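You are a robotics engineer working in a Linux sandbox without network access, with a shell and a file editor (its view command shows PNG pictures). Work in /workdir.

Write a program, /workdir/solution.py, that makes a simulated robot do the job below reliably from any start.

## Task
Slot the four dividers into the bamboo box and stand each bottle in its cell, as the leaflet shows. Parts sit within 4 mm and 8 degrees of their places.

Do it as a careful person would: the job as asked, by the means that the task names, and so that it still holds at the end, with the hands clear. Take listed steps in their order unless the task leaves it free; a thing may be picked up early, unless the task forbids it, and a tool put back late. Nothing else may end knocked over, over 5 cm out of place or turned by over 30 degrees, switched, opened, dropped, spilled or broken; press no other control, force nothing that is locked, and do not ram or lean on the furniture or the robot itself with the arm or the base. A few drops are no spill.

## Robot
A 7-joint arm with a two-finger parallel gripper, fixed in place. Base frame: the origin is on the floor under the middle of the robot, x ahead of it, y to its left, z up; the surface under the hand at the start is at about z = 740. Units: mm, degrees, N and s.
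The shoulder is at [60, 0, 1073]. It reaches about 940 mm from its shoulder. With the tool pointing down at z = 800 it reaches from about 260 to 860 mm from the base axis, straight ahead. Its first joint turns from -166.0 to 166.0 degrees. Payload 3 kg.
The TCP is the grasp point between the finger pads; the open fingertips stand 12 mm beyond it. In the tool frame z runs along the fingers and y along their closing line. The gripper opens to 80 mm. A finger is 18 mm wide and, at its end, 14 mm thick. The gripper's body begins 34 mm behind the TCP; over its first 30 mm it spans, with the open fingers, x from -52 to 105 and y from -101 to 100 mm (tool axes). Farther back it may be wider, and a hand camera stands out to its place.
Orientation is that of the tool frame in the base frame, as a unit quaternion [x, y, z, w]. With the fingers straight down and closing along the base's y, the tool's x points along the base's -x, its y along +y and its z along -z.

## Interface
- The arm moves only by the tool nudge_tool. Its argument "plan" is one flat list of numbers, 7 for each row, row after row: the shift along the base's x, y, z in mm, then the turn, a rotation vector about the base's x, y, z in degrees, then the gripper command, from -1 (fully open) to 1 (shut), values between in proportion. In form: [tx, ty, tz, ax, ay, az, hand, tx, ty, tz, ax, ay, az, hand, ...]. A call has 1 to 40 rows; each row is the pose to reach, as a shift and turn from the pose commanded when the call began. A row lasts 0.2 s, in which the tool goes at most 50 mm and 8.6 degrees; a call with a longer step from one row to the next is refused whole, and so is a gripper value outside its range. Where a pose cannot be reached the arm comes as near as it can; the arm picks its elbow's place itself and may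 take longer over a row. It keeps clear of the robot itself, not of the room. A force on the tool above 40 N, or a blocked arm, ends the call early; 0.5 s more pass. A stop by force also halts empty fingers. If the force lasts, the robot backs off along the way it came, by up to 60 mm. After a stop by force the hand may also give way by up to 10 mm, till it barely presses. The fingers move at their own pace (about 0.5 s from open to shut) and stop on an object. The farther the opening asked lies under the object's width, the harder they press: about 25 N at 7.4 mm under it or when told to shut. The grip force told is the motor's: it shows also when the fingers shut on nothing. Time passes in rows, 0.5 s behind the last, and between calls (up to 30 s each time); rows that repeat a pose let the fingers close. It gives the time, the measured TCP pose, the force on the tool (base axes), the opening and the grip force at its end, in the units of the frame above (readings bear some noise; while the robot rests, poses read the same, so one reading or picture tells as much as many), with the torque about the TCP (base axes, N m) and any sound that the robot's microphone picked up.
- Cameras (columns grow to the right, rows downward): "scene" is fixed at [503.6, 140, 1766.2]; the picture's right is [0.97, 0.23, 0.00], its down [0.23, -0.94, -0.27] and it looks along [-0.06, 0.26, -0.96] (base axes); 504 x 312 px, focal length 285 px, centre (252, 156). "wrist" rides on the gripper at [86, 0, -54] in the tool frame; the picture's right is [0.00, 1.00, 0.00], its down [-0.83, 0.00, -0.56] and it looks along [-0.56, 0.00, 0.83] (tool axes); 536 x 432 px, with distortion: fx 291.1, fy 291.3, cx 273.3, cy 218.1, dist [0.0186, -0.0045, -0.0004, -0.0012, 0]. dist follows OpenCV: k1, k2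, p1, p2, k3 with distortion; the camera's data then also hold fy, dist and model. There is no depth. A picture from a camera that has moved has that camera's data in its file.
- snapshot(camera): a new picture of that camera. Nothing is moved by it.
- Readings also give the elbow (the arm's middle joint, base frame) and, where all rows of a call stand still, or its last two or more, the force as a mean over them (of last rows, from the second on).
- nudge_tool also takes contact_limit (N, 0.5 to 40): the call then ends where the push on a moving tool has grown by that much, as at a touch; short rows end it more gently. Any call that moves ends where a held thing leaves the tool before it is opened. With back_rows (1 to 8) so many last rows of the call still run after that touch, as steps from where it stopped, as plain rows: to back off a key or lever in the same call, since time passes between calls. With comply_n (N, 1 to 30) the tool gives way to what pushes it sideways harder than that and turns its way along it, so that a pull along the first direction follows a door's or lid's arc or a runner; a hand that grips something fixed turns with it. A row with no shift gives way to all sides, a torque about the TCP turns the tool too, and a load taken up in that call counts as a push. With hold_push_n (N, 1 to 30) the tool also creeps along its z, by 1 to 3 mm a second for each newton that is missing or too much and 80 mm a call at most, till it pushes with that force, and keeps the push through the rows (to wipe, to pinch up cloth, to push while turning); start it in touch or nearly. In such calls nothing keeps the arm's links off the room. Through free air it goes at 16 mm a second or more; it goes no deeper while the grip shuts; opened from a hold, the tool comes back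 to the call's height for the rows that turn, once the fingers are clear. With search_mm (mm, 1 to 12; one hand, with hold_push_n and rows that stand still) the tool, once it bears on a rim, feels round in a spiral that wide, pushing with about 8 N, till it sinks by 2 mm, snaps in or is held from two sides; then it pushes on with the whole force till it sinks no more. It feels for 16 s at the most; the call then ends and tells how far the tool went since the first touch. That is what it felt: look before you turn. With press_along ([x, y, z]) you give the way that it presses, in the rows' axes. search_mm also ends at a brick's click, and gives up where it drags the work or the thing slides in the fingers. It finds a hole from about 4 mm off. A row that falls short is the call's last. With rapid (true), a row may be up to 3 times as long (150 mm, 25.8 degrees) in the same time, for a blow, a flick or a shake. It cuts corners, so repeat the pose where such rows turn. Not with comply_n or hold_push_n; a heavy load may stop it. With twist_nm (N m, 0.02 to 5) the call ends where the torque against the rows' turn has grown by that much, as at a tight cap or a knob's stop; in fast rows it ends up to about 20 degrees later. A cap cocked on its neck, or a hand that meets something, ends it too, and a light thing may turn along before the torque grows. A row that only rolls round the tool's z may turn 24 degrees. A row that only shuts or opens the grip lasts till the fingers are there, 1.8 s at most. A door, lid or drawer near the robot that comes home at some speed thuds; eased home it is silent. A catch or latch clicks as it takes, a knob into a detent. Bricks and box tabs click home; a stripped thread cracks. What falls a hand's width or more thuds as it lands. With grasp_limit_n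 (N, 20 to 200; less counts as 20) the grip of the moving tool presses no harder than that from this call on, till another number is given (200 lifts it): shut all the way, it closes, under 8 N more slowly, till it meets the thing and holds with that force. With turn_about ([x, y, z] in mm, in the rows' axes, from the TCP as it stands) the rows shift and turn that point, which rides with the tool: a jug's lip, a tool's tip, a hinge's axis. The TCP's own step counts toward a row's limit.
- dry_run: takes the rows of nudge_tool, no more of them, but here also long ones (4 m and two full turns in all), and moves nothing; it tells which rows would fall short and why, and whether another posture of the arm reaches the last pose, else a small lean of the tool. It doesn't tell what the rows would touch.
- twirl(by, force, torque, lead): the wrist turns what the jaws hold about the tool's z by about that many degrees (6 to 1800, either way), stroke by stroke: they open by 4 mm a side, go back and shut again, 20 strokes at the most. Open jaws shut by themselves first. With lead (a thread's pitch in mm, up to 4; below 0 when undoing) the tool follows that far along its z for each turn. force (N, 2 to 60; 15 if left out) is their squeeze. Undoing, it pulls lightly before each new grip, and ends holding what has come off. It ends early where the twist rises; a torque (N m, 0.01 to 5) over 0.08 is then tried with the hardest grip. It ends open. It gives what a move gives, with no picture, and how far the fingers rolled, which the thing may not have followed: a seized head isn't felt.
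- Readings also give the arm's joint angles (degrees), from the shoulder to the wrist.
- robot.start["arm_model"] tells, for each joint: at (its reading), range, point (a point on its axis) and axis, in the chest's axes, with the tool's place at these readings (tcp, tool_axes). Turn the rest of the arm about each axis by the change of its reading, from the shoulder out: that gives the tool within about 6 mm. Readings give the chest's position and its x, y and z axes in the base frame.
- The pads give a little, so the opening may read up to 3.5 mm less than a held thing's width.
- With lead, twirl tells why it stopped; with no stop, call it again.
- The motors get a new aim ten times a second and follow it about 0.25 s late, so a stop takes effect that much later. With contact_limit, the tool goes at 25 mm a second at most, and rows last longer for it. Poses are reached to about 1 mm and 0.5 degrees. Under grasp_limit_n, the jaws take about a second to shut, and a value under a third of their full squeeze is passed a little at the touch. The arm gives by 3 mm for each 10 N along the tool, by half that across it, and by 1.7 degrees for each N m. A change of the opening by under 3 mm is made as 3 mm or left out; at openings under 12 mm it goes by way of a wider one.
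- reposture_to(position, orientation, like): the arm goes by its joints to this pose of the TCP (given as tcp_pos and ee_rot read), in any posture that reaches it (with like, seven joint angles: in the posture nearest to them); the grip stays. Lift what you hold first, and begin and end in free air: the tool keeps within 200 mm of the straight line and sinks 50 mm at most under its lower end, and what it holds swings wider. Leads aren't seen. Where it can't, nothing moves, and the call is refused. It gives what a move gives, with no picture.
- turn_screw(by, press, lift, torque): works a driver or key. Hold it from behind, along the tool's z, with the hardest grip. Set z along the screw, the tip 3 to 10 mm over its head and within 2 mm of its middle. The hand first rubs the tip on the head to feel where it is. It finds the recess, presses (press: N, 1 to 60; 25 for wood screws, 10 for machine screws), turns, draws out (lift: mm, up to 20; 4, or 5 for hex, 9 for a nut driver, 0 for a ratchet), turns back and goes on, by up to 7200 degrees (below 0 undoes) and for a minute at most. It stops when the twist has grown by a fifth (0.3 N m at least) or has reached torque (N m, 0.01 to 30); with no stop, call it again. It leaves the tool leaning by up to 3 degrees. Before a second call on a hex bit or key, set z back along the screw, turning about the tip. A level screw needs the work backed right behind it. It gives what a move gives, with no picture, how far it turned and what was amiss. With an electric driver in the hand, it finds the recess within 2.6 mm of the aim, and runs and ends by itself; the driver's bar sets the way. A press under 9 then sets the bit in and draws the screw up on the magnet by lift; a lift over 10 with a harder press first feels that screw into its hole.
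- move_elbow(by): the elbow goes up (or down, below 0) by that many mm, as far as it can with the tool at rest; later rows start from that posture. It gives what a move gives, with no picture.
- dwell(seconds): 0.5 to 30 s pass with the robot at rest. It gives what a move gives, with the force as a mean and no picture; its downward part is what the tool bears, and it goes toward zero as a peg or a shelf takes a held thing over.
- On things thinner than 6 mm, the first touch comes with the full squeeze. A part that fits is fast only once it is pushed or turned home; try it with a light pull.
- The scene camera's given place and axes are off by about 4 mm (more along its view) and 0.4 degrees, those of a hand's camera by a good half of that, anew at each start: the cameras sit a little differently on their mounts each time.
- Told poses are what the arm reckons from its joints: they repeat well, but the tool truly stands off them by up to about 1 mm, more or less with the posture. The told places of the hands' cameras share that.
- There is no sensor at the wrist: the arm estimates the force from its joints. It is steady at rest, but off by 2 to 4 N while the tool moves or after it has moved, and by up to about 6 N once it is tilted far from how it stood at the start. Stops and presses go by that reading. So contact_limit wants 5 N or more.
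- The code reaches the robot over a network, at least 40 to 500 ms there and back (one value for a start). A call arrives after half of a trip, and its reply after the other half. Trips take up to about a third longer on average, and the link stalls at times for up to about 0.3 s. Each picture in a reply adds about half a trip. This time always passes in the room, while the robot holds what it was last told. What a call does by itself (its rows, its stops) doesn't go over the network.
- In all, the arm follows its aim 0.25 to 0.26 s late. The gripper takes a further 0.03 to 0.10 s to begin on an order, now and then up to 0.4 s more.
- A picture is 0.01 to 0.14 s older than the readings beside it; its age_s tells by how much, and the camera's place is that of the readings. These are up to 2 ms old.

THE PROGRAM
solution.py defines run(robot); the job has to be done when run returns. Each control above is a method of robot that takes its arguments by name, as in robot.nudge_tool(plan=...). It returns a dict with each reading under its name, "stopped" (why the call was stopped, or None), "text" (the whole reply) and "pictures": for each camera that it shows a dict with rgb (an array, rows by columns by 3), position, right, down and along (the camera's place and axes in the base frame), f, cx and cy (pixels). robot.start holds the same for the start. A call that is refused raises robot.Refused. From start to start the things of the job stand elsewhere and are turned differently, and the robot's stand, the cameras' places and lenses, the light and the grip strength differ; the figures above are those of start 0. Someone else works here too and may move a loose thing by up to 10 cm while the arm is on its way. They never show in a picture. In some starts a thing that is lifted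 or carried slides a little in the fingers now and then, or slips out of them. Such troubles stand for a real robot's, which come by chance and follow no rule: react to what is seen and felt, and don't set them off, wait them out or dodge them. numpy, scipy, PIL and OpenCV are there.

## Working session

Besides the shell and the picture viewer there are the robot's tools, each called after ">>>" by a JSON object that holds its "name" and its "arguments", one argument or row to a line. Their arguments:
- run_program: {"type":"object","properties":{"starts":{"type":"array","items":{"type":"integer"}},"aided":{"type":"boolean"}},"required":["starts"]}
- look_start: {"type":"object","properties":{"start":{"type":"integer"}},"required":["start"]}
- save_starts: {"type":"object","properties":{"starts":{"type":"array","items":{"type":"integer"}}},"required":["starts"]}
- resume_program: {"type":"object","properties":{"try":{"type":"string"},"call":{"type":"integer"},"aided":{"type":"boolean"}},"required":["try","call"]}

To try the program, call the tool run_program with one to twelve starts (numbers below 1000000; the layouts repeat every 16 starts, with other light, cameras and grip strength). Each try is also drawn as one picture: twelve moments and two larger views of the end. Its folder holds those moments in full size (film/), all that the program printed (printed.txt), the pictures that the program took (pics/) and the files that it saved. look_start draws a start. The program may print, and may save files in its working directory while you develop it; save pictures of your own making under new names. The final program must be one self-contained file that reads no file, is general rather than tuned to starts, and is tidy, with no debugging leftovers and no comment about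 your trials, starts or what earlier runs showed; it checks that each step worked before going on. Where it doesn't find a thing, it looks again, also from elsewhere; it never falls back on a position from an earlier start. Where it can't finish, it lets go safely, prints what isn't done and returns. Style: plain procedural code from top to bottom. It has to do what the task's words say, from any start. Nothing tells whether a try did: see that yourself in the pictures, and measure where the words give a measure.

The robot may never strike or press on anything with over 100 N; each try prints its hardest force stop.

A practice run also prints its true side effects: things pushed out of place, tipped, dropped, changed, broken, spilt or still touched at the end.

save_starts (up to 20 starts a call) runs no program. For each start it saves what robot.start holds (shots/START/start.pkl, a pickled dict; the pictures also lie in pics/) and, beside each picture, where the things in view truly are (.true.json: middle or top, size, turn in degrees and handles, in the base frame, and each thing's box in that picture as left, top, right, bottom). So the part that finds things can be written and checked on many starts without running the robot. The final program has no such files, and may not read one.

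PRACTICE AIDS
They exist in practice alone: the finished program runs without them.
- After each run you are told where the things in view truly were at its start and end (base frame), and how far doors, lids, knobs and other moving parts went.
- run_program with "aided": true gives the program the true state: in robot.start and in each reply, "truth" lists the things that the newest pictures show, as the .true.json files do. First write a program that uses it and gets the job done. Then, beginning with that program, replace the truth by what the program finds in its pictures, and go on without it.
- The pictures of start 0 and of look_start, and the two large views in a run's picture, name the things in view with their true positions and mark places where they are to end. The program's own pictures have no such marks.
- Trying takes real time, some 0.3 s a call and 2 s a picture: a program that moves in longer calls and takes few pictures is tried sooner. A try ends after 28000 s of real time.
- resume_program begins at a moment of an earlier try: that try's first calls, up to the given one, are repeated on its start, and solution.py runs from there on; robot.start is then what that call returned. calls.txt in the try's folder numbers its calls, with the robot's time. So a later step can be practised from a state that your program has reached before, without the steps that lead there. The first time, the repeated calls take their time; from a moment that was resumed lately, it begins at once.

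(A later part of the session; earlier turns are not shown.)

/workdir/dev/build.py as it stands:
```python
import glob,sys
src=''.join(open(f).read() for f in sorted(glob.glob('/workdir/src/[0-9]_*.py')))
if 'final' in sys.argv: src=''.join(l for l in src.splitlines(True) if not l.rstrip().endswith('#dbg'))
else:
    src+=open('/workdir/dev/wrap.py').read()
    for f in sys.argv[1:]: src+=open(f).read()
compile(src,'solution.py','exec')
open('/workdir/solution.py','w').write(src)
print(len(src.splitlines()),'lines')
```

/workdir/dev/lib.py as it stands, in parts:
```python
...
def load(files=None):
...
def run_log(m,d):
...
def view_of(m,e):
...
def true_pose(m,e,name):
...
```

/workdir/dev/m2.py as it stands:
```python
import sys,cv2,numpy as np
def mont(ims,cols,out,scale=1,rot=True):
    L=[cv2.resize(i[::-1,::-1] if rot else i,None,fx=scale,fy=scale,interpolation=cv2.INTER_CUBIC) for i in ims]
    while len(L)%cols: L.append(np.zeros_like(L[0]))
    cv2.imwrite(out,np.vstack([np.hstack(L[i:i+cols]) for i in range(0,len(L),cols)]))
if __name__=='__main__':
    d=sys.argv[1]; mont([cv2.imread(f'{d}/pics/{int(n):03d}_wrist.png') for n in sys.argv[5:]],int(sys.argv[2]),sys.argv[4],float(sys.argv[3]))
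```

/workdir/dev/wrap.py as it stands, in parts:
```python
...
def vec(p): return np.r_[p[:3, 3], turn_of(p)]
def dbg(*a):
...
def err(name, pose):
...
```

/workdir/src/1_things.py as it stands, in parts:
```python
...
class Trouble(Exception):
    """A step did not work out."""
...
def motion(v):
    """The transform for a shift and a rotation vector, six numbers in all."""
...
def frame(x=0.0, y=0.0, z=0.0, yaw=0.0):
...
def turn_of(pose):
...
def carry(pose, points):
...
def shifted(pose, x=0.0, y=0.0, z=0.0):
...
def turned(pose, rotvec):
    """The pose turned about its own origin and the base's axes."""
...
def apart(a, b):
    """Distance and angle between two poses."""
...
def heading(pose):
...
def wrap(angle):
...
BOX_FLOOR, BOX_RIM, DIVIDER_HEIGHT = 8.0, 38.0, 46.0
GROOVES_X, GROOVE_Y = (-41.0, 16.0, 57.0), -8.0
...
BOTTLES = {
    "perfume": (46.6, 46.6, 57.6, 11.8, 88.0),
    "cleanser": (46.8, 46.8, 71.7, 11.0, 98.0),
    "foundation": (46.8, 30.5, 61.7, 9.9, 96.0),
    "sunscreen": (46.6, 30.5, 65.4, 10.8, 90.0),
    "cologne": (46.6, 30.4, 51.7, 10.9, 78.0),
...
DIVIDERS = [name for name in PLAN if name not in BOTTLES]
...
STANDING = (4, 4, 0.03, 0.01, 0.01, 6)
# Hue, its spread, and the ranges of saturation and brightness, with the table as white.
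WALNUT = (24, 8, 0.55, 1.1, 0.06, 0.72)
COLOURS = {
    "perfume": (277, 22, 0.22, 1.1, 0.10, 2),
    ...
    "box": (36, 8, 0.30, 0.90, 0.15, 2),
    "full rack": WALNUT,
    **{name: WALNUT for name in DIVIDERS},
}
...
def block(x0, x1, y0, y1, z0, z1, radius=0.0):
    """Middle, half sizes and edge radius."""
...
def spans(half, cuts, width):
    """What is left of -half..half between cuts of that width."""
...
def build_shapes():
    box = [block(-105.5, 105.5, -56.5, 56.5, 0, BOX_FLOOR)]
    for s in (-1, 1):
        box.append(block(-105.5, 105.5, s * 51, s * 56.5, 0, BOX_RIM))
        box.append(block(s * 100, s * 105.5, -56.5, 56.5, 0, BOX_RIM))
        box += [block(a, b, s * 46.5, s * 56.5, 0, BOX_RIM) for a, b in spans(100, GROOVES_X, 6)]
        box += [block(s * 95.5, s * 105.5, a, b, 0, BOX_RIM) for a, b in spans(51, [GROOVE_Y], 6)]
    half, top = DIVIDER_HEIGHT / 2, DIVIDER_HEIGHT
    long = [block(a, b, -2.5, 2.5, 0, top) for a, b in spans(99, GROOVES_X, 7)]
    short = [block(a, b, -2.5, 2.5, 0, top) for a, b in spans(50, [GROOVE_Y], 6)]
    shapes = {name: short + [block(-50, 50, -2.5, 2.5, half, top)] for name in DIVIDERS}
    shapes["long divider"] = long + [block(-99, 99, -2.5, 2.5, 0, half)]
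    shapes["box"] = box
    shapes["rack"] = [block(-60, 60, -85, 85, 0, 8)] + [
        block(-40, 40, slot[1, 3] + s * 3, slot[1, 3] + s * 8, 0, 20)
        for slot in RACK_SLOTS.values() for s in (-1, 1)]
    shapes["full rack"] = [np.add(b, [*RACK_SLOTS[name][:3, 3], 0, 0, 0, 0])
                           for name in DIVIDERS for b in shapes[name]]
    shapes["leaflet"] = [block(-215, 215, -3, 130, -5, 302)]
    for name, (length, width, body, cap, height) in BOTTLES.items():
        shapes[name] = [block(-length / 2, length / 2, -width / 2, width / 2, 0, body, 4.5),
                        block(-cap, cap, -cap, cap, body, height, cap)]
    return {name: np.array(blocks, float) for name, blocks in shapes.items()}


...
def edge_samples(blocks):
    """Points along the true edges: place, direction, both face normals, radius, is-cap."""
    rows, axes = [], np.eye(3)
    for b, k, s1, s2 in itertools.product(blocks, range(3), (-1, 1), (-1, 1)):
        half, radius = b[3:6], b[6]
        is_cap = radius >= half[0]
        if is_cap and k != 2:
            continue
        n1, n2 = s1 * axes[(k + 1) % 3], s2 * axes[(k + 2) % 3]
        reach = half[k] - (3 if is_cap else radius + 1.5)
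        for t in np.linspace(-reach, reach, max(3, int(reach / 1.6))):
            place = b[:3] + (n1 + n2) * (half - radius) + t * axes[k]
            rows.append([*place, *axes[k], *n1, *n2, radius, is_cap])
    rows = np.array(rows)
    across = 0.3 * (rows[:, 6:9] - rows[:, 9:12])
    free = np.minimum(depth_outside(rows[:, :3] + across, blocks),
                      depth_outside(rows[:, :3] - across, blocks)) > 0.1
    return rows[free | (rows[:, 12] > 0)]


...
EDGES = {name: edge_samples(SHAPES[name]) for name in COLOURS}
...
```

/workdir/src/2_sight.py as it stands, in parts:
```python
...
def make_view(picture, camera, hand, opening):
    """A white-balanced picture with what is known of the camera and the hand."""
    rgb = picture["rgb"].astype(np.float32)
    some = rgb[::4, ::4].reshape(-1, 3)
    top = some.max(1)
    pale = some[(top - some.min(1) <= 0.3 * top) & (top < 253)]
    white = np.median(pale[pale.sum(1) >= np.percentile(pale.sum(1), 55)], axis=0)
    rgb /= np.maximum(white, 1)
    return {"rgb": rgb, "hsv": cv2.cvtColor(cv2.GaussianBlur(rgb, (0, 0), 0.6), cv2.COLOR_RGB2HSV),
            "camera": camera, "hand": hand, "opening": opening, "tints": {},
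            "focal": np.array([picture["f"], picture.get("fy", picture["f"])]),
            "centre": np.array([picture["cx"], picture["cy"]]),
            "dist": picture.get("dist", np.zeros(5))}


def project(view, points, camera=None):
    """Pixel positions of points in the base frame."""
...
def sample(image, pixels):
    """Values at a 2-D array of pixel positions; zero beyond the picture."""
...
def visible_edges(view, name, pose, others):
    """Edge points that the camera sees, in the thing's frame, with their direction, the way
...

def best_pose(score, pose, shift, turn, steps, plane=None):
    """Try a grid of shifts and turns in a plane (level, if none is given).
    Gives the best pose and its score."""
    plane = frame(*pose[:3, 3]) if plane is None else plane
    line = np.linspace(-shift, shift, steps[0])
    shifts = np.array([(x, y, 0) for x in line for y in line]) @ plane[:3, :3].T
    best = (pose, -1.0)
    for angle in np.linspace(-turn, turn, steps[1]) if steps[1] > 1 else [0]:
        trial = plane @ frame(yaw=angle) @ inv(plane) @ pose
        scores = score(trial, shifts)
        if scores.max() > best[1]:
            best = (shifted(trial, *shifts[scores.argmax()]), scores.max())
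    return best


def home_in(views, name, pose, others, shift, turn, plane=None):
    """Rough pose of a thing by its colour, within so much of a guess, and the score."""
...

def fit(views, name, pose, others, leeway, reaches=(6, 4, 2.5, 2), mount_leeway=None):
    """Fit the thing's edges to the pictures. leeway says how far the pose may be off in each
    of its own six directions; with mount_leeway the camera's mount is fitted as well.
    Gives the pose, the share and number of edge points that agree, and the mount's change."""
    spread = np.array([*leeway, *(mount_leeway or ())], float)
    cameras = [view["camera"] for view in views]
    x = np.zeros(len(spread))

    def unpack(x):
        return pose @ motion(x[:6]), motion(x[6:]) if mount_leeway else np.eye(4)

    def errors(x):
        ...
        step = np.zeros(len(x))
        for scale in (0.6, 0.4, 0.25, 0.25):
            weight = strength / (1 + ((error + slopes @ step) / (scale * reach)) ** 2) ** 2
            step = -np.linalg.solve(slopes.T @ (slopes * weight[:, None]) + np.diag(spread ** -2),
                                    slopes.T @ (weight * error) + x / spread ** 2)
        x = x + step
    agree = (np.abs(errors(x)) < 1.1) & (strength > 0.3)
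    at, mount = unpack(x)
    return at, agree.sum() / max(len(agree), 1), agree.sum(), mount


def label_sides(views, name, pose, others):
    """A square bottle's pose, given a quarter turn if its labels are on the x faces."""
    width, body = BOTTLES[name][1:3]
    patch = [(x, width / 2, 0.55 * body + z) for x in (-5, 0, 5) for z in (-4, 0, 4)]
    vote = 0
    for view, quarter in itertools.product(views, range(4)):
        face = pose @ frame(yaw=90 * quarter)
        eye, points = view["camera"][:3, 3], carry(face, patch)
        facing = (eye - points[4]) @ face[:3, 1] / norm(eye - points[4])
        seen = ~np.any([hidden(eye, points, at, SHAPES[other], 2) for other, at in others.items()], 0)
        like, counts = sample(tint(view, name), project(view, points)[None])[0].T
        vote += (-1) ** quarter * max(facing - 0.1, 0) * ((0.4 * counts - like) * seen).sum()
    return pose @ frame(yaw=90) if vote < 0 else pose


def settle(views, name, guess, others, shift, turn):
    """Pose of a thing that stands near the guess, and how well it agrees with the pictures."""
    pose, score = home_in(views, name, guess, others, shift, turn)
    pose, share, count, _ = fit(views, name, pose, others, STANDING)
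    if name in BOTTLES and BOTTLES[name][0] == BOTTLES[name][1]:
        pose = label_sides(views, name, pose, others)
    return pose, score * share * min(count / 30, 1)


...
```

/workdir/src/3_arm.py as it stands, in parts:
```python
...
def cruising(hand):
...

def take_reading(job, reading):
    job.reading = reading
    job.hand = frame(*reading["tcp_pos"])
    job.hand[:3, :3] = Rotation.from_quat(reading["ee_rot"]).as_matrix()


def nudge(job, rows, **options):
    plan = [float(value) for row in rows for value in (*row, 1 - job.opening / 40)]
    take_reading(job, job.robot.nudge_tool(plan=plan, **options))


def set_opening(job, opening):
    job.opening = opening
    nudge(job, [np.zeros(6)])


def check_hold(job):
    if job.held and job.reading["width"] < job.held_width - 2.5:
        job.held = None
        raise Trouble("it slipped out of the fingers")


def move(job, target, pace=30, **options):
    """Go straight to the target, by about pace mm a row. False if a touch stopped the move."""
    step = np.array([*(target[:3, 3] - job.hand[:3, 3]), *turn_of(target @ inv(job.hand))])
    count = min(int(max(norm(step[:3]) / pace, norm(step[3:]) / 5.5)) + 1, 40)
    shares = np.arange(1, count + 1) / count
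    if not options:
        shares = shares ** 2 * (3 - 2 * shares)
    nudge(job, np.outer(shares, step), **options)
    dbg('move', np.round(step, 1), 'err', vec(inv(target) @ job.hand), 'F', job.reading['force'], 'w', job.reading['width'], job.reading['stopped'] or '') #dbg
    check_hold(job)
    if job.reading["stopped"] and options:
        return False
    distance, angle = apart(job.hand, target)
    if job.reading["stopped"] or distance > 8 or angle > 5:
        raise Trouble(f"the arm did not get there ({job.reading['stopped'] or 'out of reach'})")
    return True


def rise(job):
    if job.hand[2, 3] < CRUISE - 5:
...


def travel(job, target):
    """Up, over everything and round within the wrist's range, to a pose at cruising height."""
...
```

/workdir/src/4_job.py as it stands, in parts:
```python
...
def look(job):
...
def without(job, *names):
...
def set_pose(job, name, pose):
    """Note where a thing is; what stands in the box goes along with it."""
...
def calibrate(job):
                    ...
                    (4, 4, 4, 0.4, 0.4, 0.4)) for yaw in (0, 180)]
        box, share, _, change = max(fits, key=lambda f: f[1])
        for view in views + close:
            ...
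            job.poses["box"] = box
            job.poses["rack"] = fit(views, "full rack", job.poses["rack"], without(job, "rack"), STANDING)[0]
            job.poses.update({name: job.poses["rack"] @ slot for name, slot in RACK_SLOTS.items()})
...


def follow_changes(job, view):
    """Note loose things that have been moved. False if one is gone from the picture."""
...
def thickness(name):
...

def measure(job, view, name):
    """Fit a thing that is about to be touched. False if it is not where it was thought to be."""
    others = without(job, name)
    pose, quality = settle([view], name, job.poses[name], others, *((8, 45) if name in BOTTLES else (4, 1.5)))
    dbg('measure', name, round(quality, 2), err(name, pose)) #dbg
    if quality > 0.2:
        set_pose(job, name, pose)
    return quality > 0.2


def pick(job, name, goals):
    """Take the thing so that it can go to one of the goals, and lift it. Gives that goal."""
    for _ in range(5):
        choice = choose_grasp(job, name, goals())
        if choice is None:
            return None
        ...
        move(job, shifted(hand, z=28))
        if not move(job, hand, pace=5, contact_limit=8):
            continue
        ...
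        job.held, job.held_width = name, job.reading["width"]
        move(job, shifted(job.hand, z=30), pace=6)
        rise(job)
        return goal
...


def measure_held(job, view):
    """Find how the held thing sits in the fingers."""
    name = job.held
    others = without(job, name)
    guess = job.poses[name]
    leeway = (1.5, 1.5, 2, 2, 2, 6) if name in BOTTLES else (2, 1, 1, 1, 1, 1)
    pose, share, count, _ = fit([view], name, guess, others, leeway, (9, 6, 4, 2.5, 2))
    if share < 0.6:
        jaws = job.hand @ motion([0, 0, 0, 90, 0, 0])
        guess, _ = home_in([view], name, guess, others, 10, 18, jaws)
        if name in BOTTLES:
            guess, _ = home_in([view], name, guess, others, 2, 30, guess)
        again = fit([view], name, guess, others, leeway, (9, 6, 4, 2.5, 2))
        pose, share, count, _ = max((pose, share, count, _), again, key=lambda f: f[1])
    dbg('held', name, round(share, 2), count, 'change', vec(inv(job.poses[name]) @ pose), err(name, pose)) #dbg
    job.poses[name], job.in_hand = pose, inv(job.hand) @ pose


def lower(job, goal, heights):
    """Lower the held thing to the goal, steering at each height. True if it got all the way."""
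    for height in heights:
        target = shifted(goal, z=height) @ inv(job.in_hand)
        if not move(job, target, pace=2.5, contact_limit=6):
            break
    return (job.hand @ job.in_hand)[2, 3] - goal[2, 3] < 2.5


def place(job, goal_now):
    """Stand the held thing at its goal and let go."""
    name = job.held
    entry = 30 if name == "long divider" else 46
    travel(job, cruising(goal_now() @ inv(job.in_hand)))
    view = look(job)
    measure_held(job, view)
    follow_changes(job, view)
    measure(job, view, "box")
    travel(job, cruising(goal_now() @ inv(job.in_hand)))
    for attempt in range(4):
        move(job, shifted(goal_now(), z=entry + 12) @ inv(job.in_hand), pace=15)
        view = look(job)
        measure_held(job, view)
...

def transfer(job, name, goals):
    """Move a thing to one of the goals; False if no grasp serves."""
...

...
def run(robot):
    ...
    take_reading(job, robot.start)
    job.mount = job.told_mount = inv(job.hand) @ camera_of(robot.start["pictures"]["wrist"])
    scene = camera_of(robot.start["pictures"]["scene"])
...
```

View /workdir/dev/a.png

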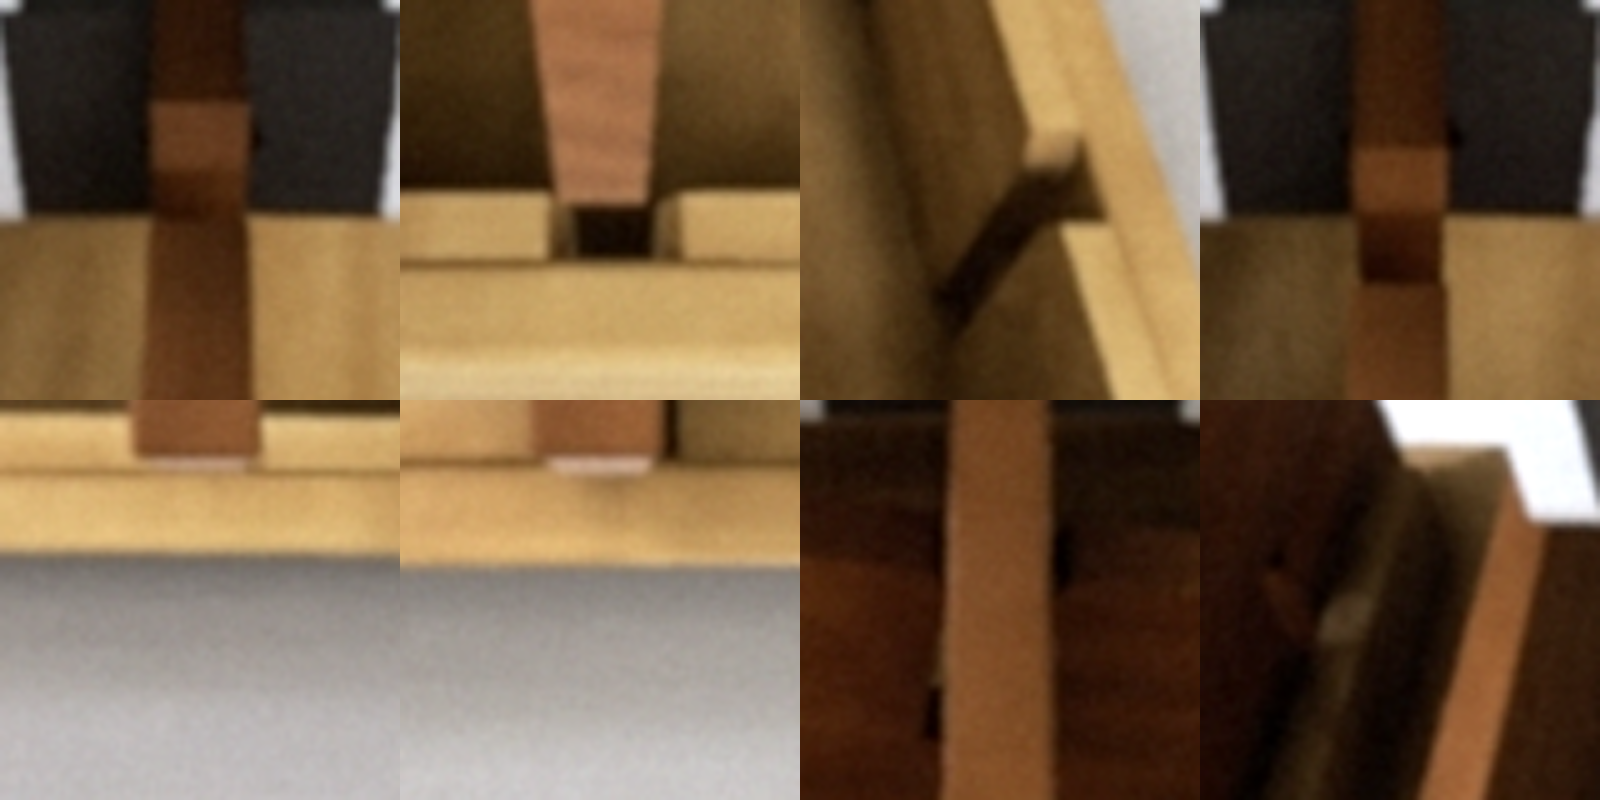

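View /workdir/dev/b.png

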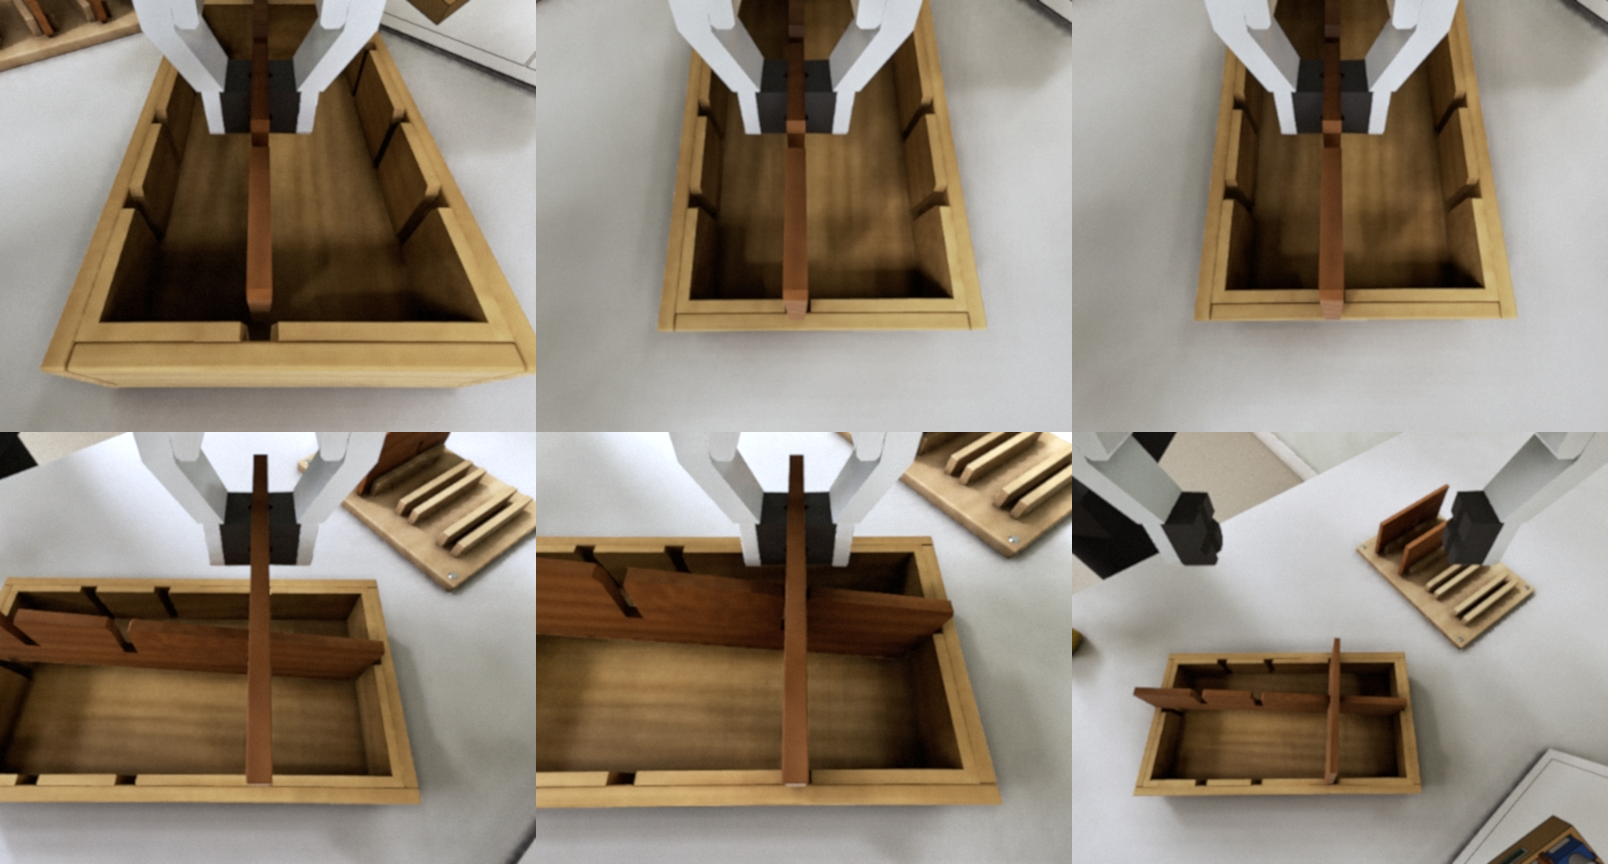

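```bash
cd /workdir && python3 - <<'EOF'
s=open('src/1_things.py').read()
s=s.replace('''        box += [block(a, b, s * 46.5, s * 56.5, 0, BOX_RIM) for a, b in spans(100, GROOVES_X, 6)]
        box += [block(s * 95.5, s * 105.5, a, b, 0, BOX_RIM) for a, b in spans(51, [GROOVE_Y], 6)]
    half, top = DIVIDER_HEIGHT / 2, DIVIDER_HEIGHT
    long = [block(a, b, -2.5, 2.5, 0, top) for a, b in spans(99, GROOVES_X, 7)]
''','''        for width, top in ((6, BOX_RIM - 3.5), (8.7, BOX_RIM)):
            box += [block(a, b, s * 46.5, s * 56.5, 0, top) for a, b in spans(100, GROOVES_X, width)]
            box += [block(s * 95.5, s * 105.5, a, b, 0, top) for a, b in spans(51, [GROOVE_Y], width)]
    half, top = DIVIDER_HEIGHT / 2, DIVIDER_HEIGHT
    long = [block(a, b, -2.5, 2.5, 0, top) for a, b in spans(99, GROOVES_X, 8.7)]
''')
s=s.replace('''WALNUT = (24, 8, 0.55, 1.1, 0.06, 0.72)
''','')
s=s.replace('''    "full rack": WALNUT,
    **{name: WALNUT for name in DIVIDERS},''','''    "full rack": (24, 8, 0.55, 1.1, 0.06, 0.72),
    **{name: (23, 7, 0.42, 1.1, 0.06, 2) for name in DIVIDERS},''')
s=s.replace('''    return rows[free | (rows[:, 12] > 0)]''','''    rows = rows[free | (rows[:, 12] > 0)]
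    cells = np.hstack([np.floor((rows[:, :3] + 0.37) / (0.9 + 2.3 * rows[:, 3:6])), rows[:, 3:12]])
    return rows[np.sort(np.unique(cells, axis=0, return_index=True)[1])]''') if False else s
open('src/1_things.py','w').write(s)
s=open('src/2_sight.py').read()
s=s.replace('''    return {"rgb": rgb, "hsv": cv2.cvtColor(cv2.GaussianBlur(rgb, (0, 0), 0.6), cv2.COLOR_RGB2HSV),
''','''    smooth = cv2.GaussianBlur(rgb, (0, 0), 0.6)
    dy, dx = np.gradient(smooth, axis=(0, 1)) / (0.15 + gaussian_filter(rgb.mean(2), 1.5))[..., None]
    slopes = np.dstack([(dx * dx).sum(2), (dx * dy).sum(2), (dy * dy).sum(2)])
    return {"rgb": rgb, "hsv": cv2.cvtColor(smooth, cv2.COLOR_RGB2HSV), "slopes": slopes,
''')
s=s.replace('''def best_pose(''','''def edge_scores(views, name, pose, others, shifts):
    """For each shift of the pose: how strong the pictures' edges are along the thing's own."""
    total, count = np.zeros(len(shifts)), 10
    for view in views:
        local, direction, _, _ = visible_edges(view, name, pose, others)
        if len(local) == 0:
            continue
        stride = 1 + len(local) // 400
        points = carry(pose, local[::stride])
        along = project(view, carry(pose, (local + direction)[::stride])) - project(view, points)
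        x, y = (along / (norm(along, axis=1, keepdims=True) + 1e-9)).T
        slopes = sample(view["slopes"], project(view, points + shifts[:, None]))
        across = np.sqrt(np.abs((slopes * np.stack([y * y, -2 * x * y, x * x], 1)).sum(2)))
        total += (across / (across + 0.05)).sum(1)
        count += len(points)
    return total / count


def best_pose(''')
s=s.replace('''def label_sides(''','''def refit(views, name, guess, others, leeway, shift, turn, plane=None):
    """Fit from the guess and from the best pose of a fine grid round it, so that a neighbouring
    edge is not taken for the right one. Gives the pose and the share of edges that agree."""
    def score(trial, shifts):
        return edge_scores(views, name, trial, others, shifts)

    turn_step = 4 if name in BOTTLES else 1
    grid, _ = best_pose(score, guess, shift, turn, (2 * shift + 1, 2 * int(turn / turn_step) + 1), plane)
    fits = [fit(views, name, start, others, leeway)[:2] for start in (guess, grid)]
    return max(fits, key=lambda f: f[1] * score(f[0], np.zeros((1, 3)))[0])


def label_sides(''')
s=s.replace('''    pose, share, count, _ = fit(views, name, pose, others, STANDING)
    if name in BOTTLES and''','''    pose, share = refit(views, name, pose, others, STANDING, *((3, 12) if name in BOTTLES else (6, 1)))
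    if name in BOTTLES and''')
s=s.replace("return pose, score * share * min(count / 30, 1)","return pose, score * share")
s=s.replace('''    Gives the pose, the share and number of edge points that agree, and the mount's change."""''','''    Gives the pose, the share of edge points that agree, and the mount's change."""''')
s=s.replace("return at, agree.sum() / max(len(agree), 1), agree.sum(), mount","return at, agree.sum() / (len(agree) + 5), mount")
s=s.replace("reaches=(6, 4, 2.5, 2)","reaches=(5, 3.5, 2.5, 2)")
open('src/2_sight.py','w').write(s)
s=open('src/4_job.py').read()
s=s.replace("box, share, _, change =","box, share, change =")
open('src/4_job.py','w').write(s)
EOF
cd dev; cat > t9.py <<'EOF'
from lib import *
m=load()
print({k:len(v) for k,v in m.EDGES.items()})
L=run_log(m,'008_start4')
def terr(e,name,p):
    t=e['truth'][name]; h=19 if name=='box' else 23
    d=m.frame(yaw=-t['yaw'])[:3,:3]@(m.carry(p,(0,0,h))-t['centre'])
    return '%s yaw %.1f tilt %.1f/%d'%(np.round(d,1),m.wrap(m.heading(p)-t['yaw']),np.degrees(np.arccos(min(1,p[2,2]))),t['tilt'])
for k in range(6,len(L)):
    e=L[k]; v=view_of(m,e); P=dict(e['poses']); t0=time.time(); out=''
    if e['held']:
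        n=e['held']; jaws=e['hand']@m.motion([0,0,0,90,0,0]); oth={a:b for a,b in P.items() if a!=n}
        p,s=m.refit([v],n,P[n],oth,(2,1,2,1,2,1),8,20,jaws); P[n]=p
        out+='held %.2f %s | '%(s,terr(e,n,p))
        p,s=m.refit([v],'box',P['box'],{a:b for a,b in P.items() if a!='box'},m.STANDING,6,1)
        out+='box %.2f %s'%(s,terr(e,'box',p))
    elif k in (6,7,19,20):
        n='long divider' if k<10 else 'short divider 1'
        p,s=m.refit([v],n,P[n],{a:b for a,b in P.items() if a!=n},m.STANDING,7,1)
        out+='%s %.2f %s'%(n,s,terr(e,n,p))
    print(k,out,'%.1fs'%(time.time()-t0))
EOF
python3 t9.py
```

```text
{'perfume': 164, 'cleanser': 176, 'foundation': 152, 'sunscreen': 144, 'cologne': 132, 'hair oil': 136, 'red polish': 112, 'pink polish': 112, 'box': 1526, 'full rack': 1394, 'long divider': 512, 'short divider 1': 294, 'short divider 2': 294, 'short divider 3': 294}
6 long divider 0.89 [-0.9 -0.4  0. ] yaw 0.2 tilt 0.0/0 0.1s
7 long divider 0.91 [-2.   0.1  0. ] yaw 0.1 tilt 0.0/0 0.1s
8 held 0.68 [-1.2  0.2 -5.1] yaw -0.1 tilt 5.7/0 | box 0.90 [-0.   0.3 -0. ] yaw 0.4 tilt 0.0/0 0.4s
9 held 0.84 [ 1.5  0.2 -3.4] yaw 0.2 tilt 3.3/1 | box 0.85 [0.2 0.5 0. ] yaw 0.4 tilt 0.0/0 0.4s
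10 held 0.88 [ 0.3 -0.2  4.5] yaw 0.4 tilt 10.9/9 | box 0.62 [-0.2  0.3  0. ] yaw 0.4 tilt 0.0/0 0.3s
11 held 0.84 [ 1.  -0.2  3. ] yaw 0.0 tilt 10.0/9 | box 0.85 [0.3 0.1 0. ] yaw 0.4 tilt 0.0/0 0.4s
12 held 0.84 [-4.5 -0.3  9.6] yaw 0.1 tilt 0.1/9 | box 0.78 [-0.2  0.4  0. ] yaw 0.4 tilt 0.0/0 0.3s
13 held 0.84 [-4.6 -0.1  9.7] yaw 0.7 tilt 0.7/10 | box 0.83 [-0.3  0.7  0. ] yaw 0.4 tilt 0.0/0 0.3s
14 held 0.78 [-4.4  0.  10.3] yaw 0.0 tilt 0.2/9 | box 0.62 [-0.5  0.9  0.1] yaw 0.3 tilt 0.0/0 0.3s
15 held 0.84 [-4.7 -0.3 10.3] yaw 0.7 tilt 0.2/9 | box 0.85 [-0.2  0.5  0.1] yaw 0.3 tilt 0.0/0 0.3s
16 held 0.82 [-4.4 -0.1 10.1] yaw 0.0 tilt 0.1/9 | box 0.82 [-0.4  0.8  0.1] yaw 0.3 tilt 0.0/0 0.3s
17 held 0.82 [-4.4  0.1 10.1] yaw -0.2 tilt 0.3/9 | box 0.71 [-0.3  0.8  0.1] yaw 0.3 tilt 0.0/0 0.3s
18  0.0s
19 short divider 1 0.88 [-0.2  0.5  0. ] yaw 0.2 tilt 0.0/0 0.1s
20 short divider 1 0.96 [-0.4  0.3  0. ] yaw 0.1 tilt 0.0/0 0.1s
21 held 0.87 [-0.2  0.5  0. ] yaw -0.2 tilt 1.0/0 | box 0.94 [-0.   0.8  0.1] yaw 0.3 tilt 0.0/0 0.4s
22 held 0.82 [-0.5 -0.2  0.2] yaw -0.1 tilt 0.0/1 | box 0.75 [-0.7  0.4  0.1] yaw 0.2 tilt 0.0/0 0.3s
23 held 0.66 [-0.3  0.1  0.5] yaw 0.1 tilt 1.5/1 | box 0.81 [-1.   0.8  0.1] yaw 0.3 tilt 0.0/0 0.3s
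24 held 0.80 [-0.8  0.2 -0.4] yaw 0.2 tilt 0.3/1 | box 0.88 [-0.9  0.6  0.1] yaw 0.2 tilt 0.0/0 0.3s
25 held 0.80 [ 0.9 -0.1  1.5] yaw -0.2 tilt 2.2/1 | box 0.83 [-0.   0.5  0.1] yaw 0.0 tilt 0.0/0 0.3s
26 held 0.71 [-0.6  0.4 -0.3] yaw 0.0 tilt 0.1/1 | box 0.86 [0.1 0.4 0.1] yaw 0.1 tilt 0.0/0 0.3s
27 held 0.73 [-0.1  0.4  0.1] yaw 0.6 tilt 0.5/1 | box 0.79 [-0.5  0.5  0.1] yaw -0.0 tilt 0.0/0 0.3s
28 held 0.81 [-0.3 -0.3 -0. ] yaw 0.6 tilt 0.1/1 | box 0.89 [-0.   0.3  0.1] yaw 0.1 tilt 0.0/0 0.3s
29 held 0.78 [-0.4 -0.3 -0.7] yaw 0.1 tilt 0.2/1 | box 0.88 [-0.2  0.4  0.2] yaw 0.0 tilt 0.0/0 0.3s
30 held 0.74 [-0.3  0.7 -0.6] yaw 0.2 tilt 0.2/1 | box 0.85 [-0.3  0.4  0.2] yaw 0.0 tilt 0.0/0 0.4s
31  0.0s
```

```bash
cd /workdir/dev; cat > t10.py <<'EOF'
from lib import *
import matplotlib; matplotlib.use('Agg'); import matplotlib.pyplot as plt
m=load()
L=run_log(m,'008_start4')
fig,ax=plt.subplots(5,1,figsize=(16,11))
for a,(k,n) in zip(ax,((6,'long divider'),(7,'long divider'),(9,'long divider'),(20,'short divider 1'),(22,'short divider 1'))):
    e=L[k]; v=view_of(m,e); P=e['poses']
    p=true_pose(m,e,n)
    if not e['held']:
        q=m.refit([v],n,P[n],{a:b for a,b in P.items() if a!=n},m.STANDING,7,1)[0]
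    else: q=P[n]
    d=np.linalg.inv(q)@p; p=q@m.frame(d[0,3],0,d[2,3])
    h=99 if 'long' in n else 50
    xs=np.arange(-h-8,h+22,0.1)
    pr=m.sample(v['rgb'],m.project(v,m.carry(p,[(x,0,46) for x in xs]))[None])[0]
    a.plot(xs,pr); a.set_title(f'{k} {n} cam {m.carry(np.linalg.inv(p),v["camera"][:3,3])}')
    eye=m.carry(np.linalg.inv(p),v["camera"][:3,3])
    for x,z in [(-h,46),(h,46),(h,23),(h,0)]+([(g+s*4.35,46) for g in m.GROOVES_X for s in (-1,1)] if h==99 else []):
        a.axvline(eye[0]+(x-eye[0])*(eye[2]-46)/(eye[2]-z),color='k',lw=0.5)
plt.tight_layout(); plt.savefig('a.png',dpi=90)
EOF
python3 t10.py
```

```text
Traceback (most recent call last):
  File "/workdir/dev/t10.py", line 2, in <module>
    import matplotlib; matplotlib.use('Agg'); import matplotlib.pyplot as plt
    ^^^^^^^^^^^^^^^^^
ModuleNotFoundError: No module named 'matplotlib'
```

View /workdir/dev/a.png

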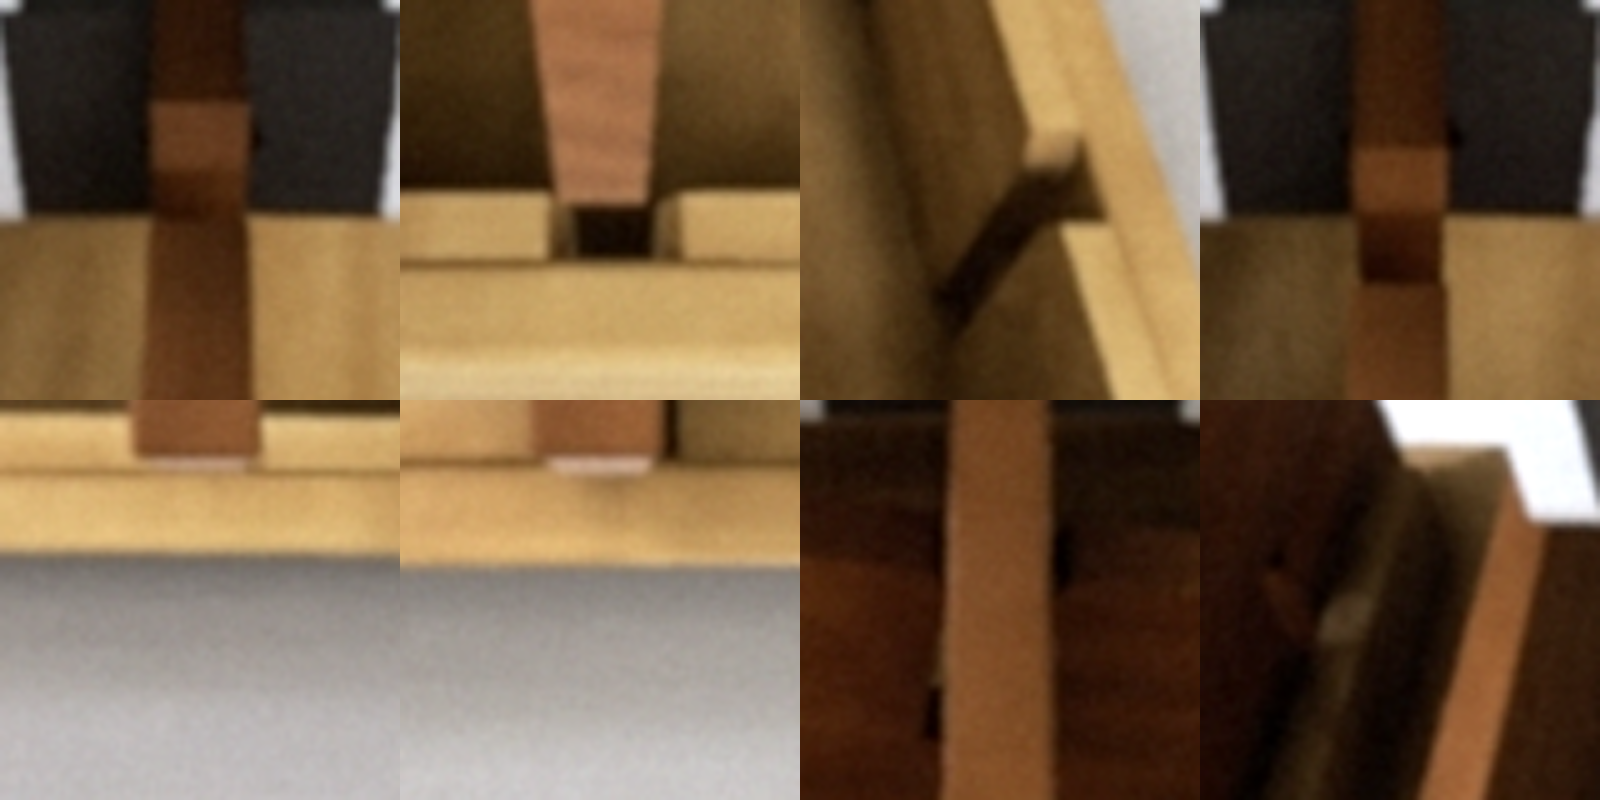

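```bash
cd /workdir/dev; cat > t10.py <<'EOF'
from lib import *
from scipy.ndimage import gaussian_filter1d as gf
m=load()
L=run_log(m,sys.argv[1])
for k,n in ((6,'long divider'),(7,'long divider'),(8,'long divider'),(9,'long divider'),(19,'short divider 1'),(20,'short divider 1'),(21,'short divider 1'),(22,'short divider 1')):
    e=L[k]; v=view_of(m,e); P=e['poses']
    p=true_pose(m,e,n)
    if not e['held']: q=m.refit([v],n,P[n],{a:b for a,b in P.items() if a!=n},m.STANDING,7,1)[0]
    else: q=m.frame(*P[n][:3,3],m.heading(P[n]))
    d=np.linalg.inv(q)@p; p=q@m.frame(d[0,3],0,d[2,3])
    h=99 if 'long' in n else 50
    xs=np.arange(-h-8,h+22,0.05)
    px=m.project(v,m.carry(p,[(x,0,46) for x in xs]))
    rows=np.arange(max(px[:,1].min(),2),min(px[:,1].max(),429),0.1); o=np.argsort(px[:,1])
    X=np.interp(rows,px[o,1],xs[o]); C=np.interp(rows,px[o,1],px[o,0])
    pr=sum(m.sample(v['rgb'],np.stack([C+d,rows],1)[None])[0] for d in (-1,0,1))/3
    g=m.norm(gf(pr,7,axis=0,order=1),axis=1)*10/(0.15+gf(pr.mean(1),15))
    pk=[i for i in range(1,len(g)-1) if g[i]>0.035 and g[i]==g[max(0,i-15):i+15].max()]
    eye=m.carry(np.linalg.inv(p),v["camera"][:3,3])
    print(k,n,'eye',eye,'seen',' '.join('%.1f(%.0f)'%(X[i],100*g[i]) for i in pk[::-1]))
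    print('     model end mid/bottom',[round(eye[0]+(h-eye[0])*(eye[2]-46)/(eye[2]-z),1) for z in (23,0)])
EOF
python3 t10.py 008_start4
```

```text
6 long divider eye [119.69   2.6  257.59] seen -98.0(37) -46.4(13) -42.4(12) -37.9(27) -24.0(4) -4.4(4) 11.0(9) 14.6(25) 19.2(40) 50.8(5) 54.7(16) 60.8(21) 98.9(10) 102.0(30) 120.2(6)
     model end mid/bottom [np.float64(101.0), np.float64(102.7)]
7 long divider eye [116.85   0.93 137.39] seen -99.7(45) -48.4(13) -39.3(27) -33.0(4) -19.9(7) -3.3(4) -0.1(5) 4.4(4) 9.2(9) 14.7(21) 18.6(29) 25.2(4) 51.0(6) 54.8(21) 60.3(14) 96.7(10) 98.9(8) 99.8(5) 104.2(34) 118.6(4) 119.7(5)
     model end mid/bottom [np.float64(102.6), np.float64(105.0)]
8 long divider eye [118.3    1.54  95.29] seen -15.7(4) -10.9(5) 8.7(9) 18.0(19) 20.3(6) 23.9(7) 34.0(5) 35.5(5) 47.2(4) 48.7(4) 50.6(31) 56.4(14) 59.2(5) 60.5(10) 63.9(4) 65.7(4) 67.4(6) 97.3(14) 100.0(4) 103.7(4) 104.3(4) 106.4(4) 108.1(25) 110.3(6) 111.0(4) 112.2(10) 112.7(46) 113.7(17) 114.9(6) 115.4(21) 115.8(5)
     model end mid/bottom [np.float64(105.1), np.float64(108.3)]
9 long divider eye [119.01   0.79  93.08] seen 9.8(8) 17.7(8) 19.4(10) 24.6(5) 27.3(5) 31.0(4) 32.4(5) 38.3(4) 47.1(4) 48.5(4) 52.4(28) 58.0(16) 59.6(6) 60.7(7) 62.0(14) 67.2(5) 68.5(4) 98.0(18) 100.9(4) 104.2(4) 106.8(4) 108.6(57) 110.0(55) 112.4(6) 113.6(4) 114.4(16) 115.3(4)
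     model end mid/bottom [np.float64(105.6), np.float64(108.9)]
19 short divider 1 eye [ 51.41   3.02 270.46] seen -49.4(35) 50.1(18) 57.2(6) 59.0(10) 61.2(9)
     model end mid/bottom [np.float64(50.1), np.float64(50.2)]
20 short divider 1 eye [ 50.91   0.85 148.56] seen -50.1(54) -27.2(4) -25.4(4) 41.8(4) 49.9(26) 50.7(8) 51.5(4) 56.6(8) 57.4(17) 58.7(6) 60.3(4)
     model end mid/bottom [np.float64(50.2), np.float64(50.3)]
21 short divider 1 eye [ 51.42   1.02 106.86] seen -51.3(81) -41.6(5) -34.0(5) -23.7(4) -14.3(4) 50.2(32) 50.7(46) 51.1(43) 52.7(22) 53.3(7) 55.8(4)
     model end mid/bottom [np.float64(50.4), np.float64(50.6)]
22 short divider 1 eye [ 49.62   0.97 108.07] seen -50.8(82) -38.2(5) -37.1(4) -32.8(4) -29.0(7) -23.5(5) -22.1(5) 49.6(31) 50.3(8) 52.8(24) 53.4(6) 54.4(4)
     model end mid/bottom [np.float64(49.9), np.float64(49.8)]
```

```bash
cd /workdir && python3 - <<'EOF'
s=open('src/1_things.py').read()
a=s.index("    half, top = DIVIDER_HEIGHT / 2"); b=s.index('    shapes["box"] = box')
s=s[:a]+'''    half, top = DIVIDER_HEIGHT / 2, DIVIDER_HEIGHT
    short = [block(-50, 50, -2.5, 2.5, half, top)]
    long = [block(-99, 99, -2.5, 2.5, 0, half)]
    for taper, cut in ((0, 3.5), (1.5, 0)):
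        short += [block(a + taper, b - taper, -2.5, 2.5, cut, top - 3.5 + cut) for a, b in spans(50, [GROOVE_Y], 6)]
        long += [block(a + taper, b - taper, -2.5, 2.5, 3.5 - cut, top - cut) for a, b in spans(99, GROOVES_X, 6)]
    shapes = {name: long if name == "long divider" else short for name in DIVIDERS}
'''+s[b:]
s=s.replace('''        for t in np.linspace(-reach, reach, max(3, int(reach / 1.6))):''','''        for t in np.linspace(-reach, reach, max(5 if half[k] == 2.5 else 3, int(reach / 1.6))):''')
s=s.replace('''    return rows[free | (rows[:, 12] > 0)]''','''    rows = rows[free | (rows[:, 12] > 0)]
    cells = np.hstack([np.rint(rows[:, :3] / (0.4 + 0.1 * rows[:, 3:6])), rows[:, 3:12]])
    return rows[np.unique(cells, axis=0, return_index=True)[1]]''') if False else s
open('src/1_things.py','w').write(s)

s=open('src/2_sight.py').read()
s=s.replace("reaches=(5, 3.5, 2.5, 2), mount_leeway=None):","reaches=(5, 3.5, 2.5, 2), mount_leeway=None, pivot=(0, 0, 0)):")
s=s.replace("        return pose @ motion(x[:6]), motion","        return pose @ frame(*pivot) @ motion(x[:6]) @ inv(frame(*pivot)), motion")
open('src/2_sight.py','w').write(s)

s=open('src/3_arm.py').read()
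a=s.index("def take_reading"); b=s.index("def rise")
s=s[:a]+'''def take_reading(job, reading):
    job.reading = reading
    job.hand = frame(*reading["tcp_pos"])
    job.hand[:3, :3] = Rotation.from_quat(reading["ee_rot"]).as_matrix()


def step_between(a, b):
    return np.array([*(b[:3, 3] - a[:3, 3]), *turn_of(b @ inv(a))])


def stepped(pose, step):
    return shifted(turned(pose, step[3:]), *step[:3])


def nudge(job, rows, **options):
    """Send rows. The next ones start from job.aim, which follows the noisy readings only part way."""
    plan = [float(value) for row in rows for value in (*row, 1 - job.opening / 40)]
    take_reading(job, job.robot.nudge_tool(plan=plan, **options))
    aim = stepped(job.aim, rows[-1])
    miss = step_between(aim, job.hand)
    job.aim = job.hand if job.reading["stopped"] or norm(miss) > 2.5 else stepped(aim, 0.35 * miss)
    dbg('move', np.round(rows[-1], 1), 'err', vec(inv(aim) @ job.hand), 'F', job.reading['force'], job.reading['ft_torque'], 'w', job.reading['width'], (job.reading['stopped'] or '')[:60]) #dbg
    if job.held and job.reading["width"] < job.held_width - 2.5:
        job.held = None
        raise Trouble("it slipped out of the fingers")


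def set_opening(job, opening):
    job.opening = opening
    nudge(job, [np.zeros(6)])


def move(job, target, pace=30):
    """Go straight to the target through free air, by about pace mm a row."""
    step = step_between(job.aim, target)
    count = min(int(max(norm(step[:3]) / pace, norm(step[3:]) / 5.5)) + 1, 40)
    shares = np.arange(1, count + 1) / count
    nudge(job, np.outer(shares ** 2 * (3 - 2 * shares), step))
    distance, angle = apart(job.hand, target)
    if job.reading["stopped"] or distance > 8 or angle > 5:
        raise Trouble(f"the arm did not get there ({job.reading['stopped'] or 'out of reach'})")


def feel_down(job, target, pace, sway=(0, 0, 0)):
    """Go gently to the target, swaying to and fro on the way. False if a touch stopped it."""
    step = step_between(job.aim, target)
    count = min(int(norm(step[:3]) / pace) + 1, 40)
    rows = np.outer(np.arange(1, count + 1) / count, step)
    rows[:-1, :3] += np.outer(np.sin(np.arange(1, count) * np.pi / 3), sway)
    nudge(job, rows, contact_limit=6)
    return not job.reading["stopped"]


'''+s[b:]
open('src/3_arm.py','w').write(s)

s=open('src/4_job.py').read()
a=s.index("def measure(job"); b=s.index("def pick(")
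s=s[:a]+'''def measure(job, view, name):
    """Fit a thing that is about to be touched. False if it is not where it was thought to be."""
    others = without(job, name)
    if name in BOTTLES:
        pose, quality = settle([view], name, job.poses[name], others, 8, 45)
    else:
        pose, quality = refit([view], name, job.poses[name], others, STANDING, 7, 1)
    dbg('measure', name, round(quality, 2), err(name, pose)) #dbg
    found = quality > (0.2 if name in BOTTLES else 0.55)
    if found:
        set_pose(job, name, pose)
    return found


'''+s[b:]
s=s.replace("if not move(job, hand, pace=5, contact_limit=8):","if not feel_down(job, hand, 5):")
s=s.replace("        move(job, shifted(job.hand, z=30), pace=6)\n","        view = look(job); measure_held(job, view) #dbg\n        move(job, shifted(job.aim, z=30), pace=6)\n")
a=s.index("def measure_held"); b=s.index("def transfer(")
s=s[:a]+'''def measure_held(job, view):
    """Find how the held thing sits in the fingers."""
    name = job.held
    others = without(job, name)
    guess = job.poses[name]
    pivot = inv(job.in_hand)[:3, 3]
    leeway = (1.5, 1.5, 1.5, 2, 2, 5) if name in BOTTLES else (1.5, 1, 0.5, 0.7, 0.4, 1)
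    pose, share, _ = fit([view], name, guess, others, leeway, (9, 6, 4, 2.5, 2), pivot=pivot)
    if share < 0.6:
        jaws = job.hand @ motion([0, 0, 0, 90, 0, 0])
        guess, _ = home_in([view], name, guess, others, 10, 18, jaws)
        if name in BOTTLES:
            guess, _ = home_in([view], name, guess, others, 2, 30, guess)
        again = fit([view], name, guess, others, leeway, (9, 6, 4, 2.5, 2), pivot=pivot)
        pose, share, _ = max((pose, share, _), again, key=lambda f: f[1])
    dbg('held', name, round(share, 2), 'change', vec(inv(job.in_hand @ frame(*pivot)) @ inv(job.hand) @ pose @ frame(*pivot)), err(name, pose)) #dbg
    job.poses[name], job.in_hand = pose, inv(job.hand) @ pose


def lower(job, goal):
    """Lower the held thing to the goal. A divider sways lengthwise to find the grooves.
    True if it got all the way."""
    if job.held in BOTTLES:
        stages = [(40, 4, 0), (8, 5, 0), (-4, 2, 0)]
    else:
        stages = [(34, 2.5, 0), (26.5, 0.43, 1.3), (6, 3, 0), (-5, 1.5, 0)]
    for height, pace, sway in stages:
        if not feel_down(job, shifted(goal, z=height) @ inv(job.in_hand), pace, sway * goal[:3, 0]):
            break
    return (job.hand @ job.in_hand)[2, 3] - goal[2, 3] < 3


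def place(job, goal_now):
    """Stand the held thing at its goal and let go."""
    name = job.held
    entry = 30 if name == "long divider" else 46
    travel(job, cruising(goal_now() @ inv(job.in_hand)))
    view = look(job)
    measure_held(job, view)
    follow_changes(job, view)
    measure(job, view, "box")
    travel(job, cruising(goal_now() @ inv(job.in_hand)))
    for attempt in range(3):
        move(job, shifted(goal_now(), z=entry + 14) @ inv(job.in_hand), pace=15)
        view = look(job)
        measure_held(job, view)
        measure(job, view, "box")
        move(job, shifted(goal_now(), z=entry + 8) @ inv(job.in_hand), pace=3)
        if lower(job, goal_now()):
            break
        view = look(job) #dbg
    view = look(job); measure_held(job, view); measure(job, view, 'box'); dbg('seat', vec(inv(goal_now()) @ job.poses[name])) #dbg
    job.poses[name] = goal_now()
    job.held = None
    set_opening(job, max(thickness(name) + 7, 14))
    move(job, shifted(job.aim, z=35), pace=10)
    job.opening = 80
    rise(job)


'''+s[b:]
s=s.replace("    job.mount = job.told_mount =","    job.aim = job.hand\n    job.mount = job.told_mount =")
s=s.replace("""            job.poses["rack"] = fit(views, "full rack", job.poses["rack"], without(job, "rack"), STANDING)[0]""","""            job.poses["rack"] = refit(views, "full rack", job.poses["rack"], without(job, "rack"), STANDING, 7, 1)[0]""")
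open('src/4_job.py','w').write(s)
EOF
python3 dev/build.py; cd dev; python3 t9.py | head -8
```

```text
1105 lines
{'perfume': 164, 'cleanser': 176, 'foundation': 152, 'sunscreen': 144, 'cologne': 132, 'hair oil': 136, 'red polish': 112, 'pink polish': 112, 'box': 1526, 'full rack': 1556, 'long divider': 578, 'short divider 1': 326, 'short divider 2': 326, 'short divider 3': 326}
6 long divider 0.90 [-0.7 -0.4  0. ] yaw 0.2 tilt 0.0/0 0.1s
7 long divider 0.88 [-1.6  0.   0. ] yaw 0.1 tilt 0.0/0 0.1s
8 held 0.77 [-0.1  0.   1.4] yaw 0.0 tilt 0.9/0 | box 0.90 [-0.   0.3 -0. ] yaw 0.4 tilt 0.0/0 0.4s
9 held 0.76 [-0.4 -0.   1. ] yaw 0.4 tilt 1.2/1 | box 0.85 [0.2 0.5 0. ] yaw 0.4 tilt 0.0/0 0.4s
10 held 0.78 [-0.8 -0.2  2.3] yaw 0.2 tilt 9.8/9 | box 0.62 [-0.2  0.3  0. ] yaw 0.4 tilt 0.0/0 0.3s
11 held 0.80 [ 0.4 -0.1  1.7] yaw -0.0 tilt 9.3/9 | box 0.85 [0.3 0.1 0. ] yaw 0.4 tilt 0.0/0 0.4s
12 held 0.77 [-0.3 -0.3  1.3] yaw 0.1 tilt 8.7/9 | box 0.78 [-0.2  0.4  0. ] yaw 0.4 tilt 0.0/0 0.3s
```

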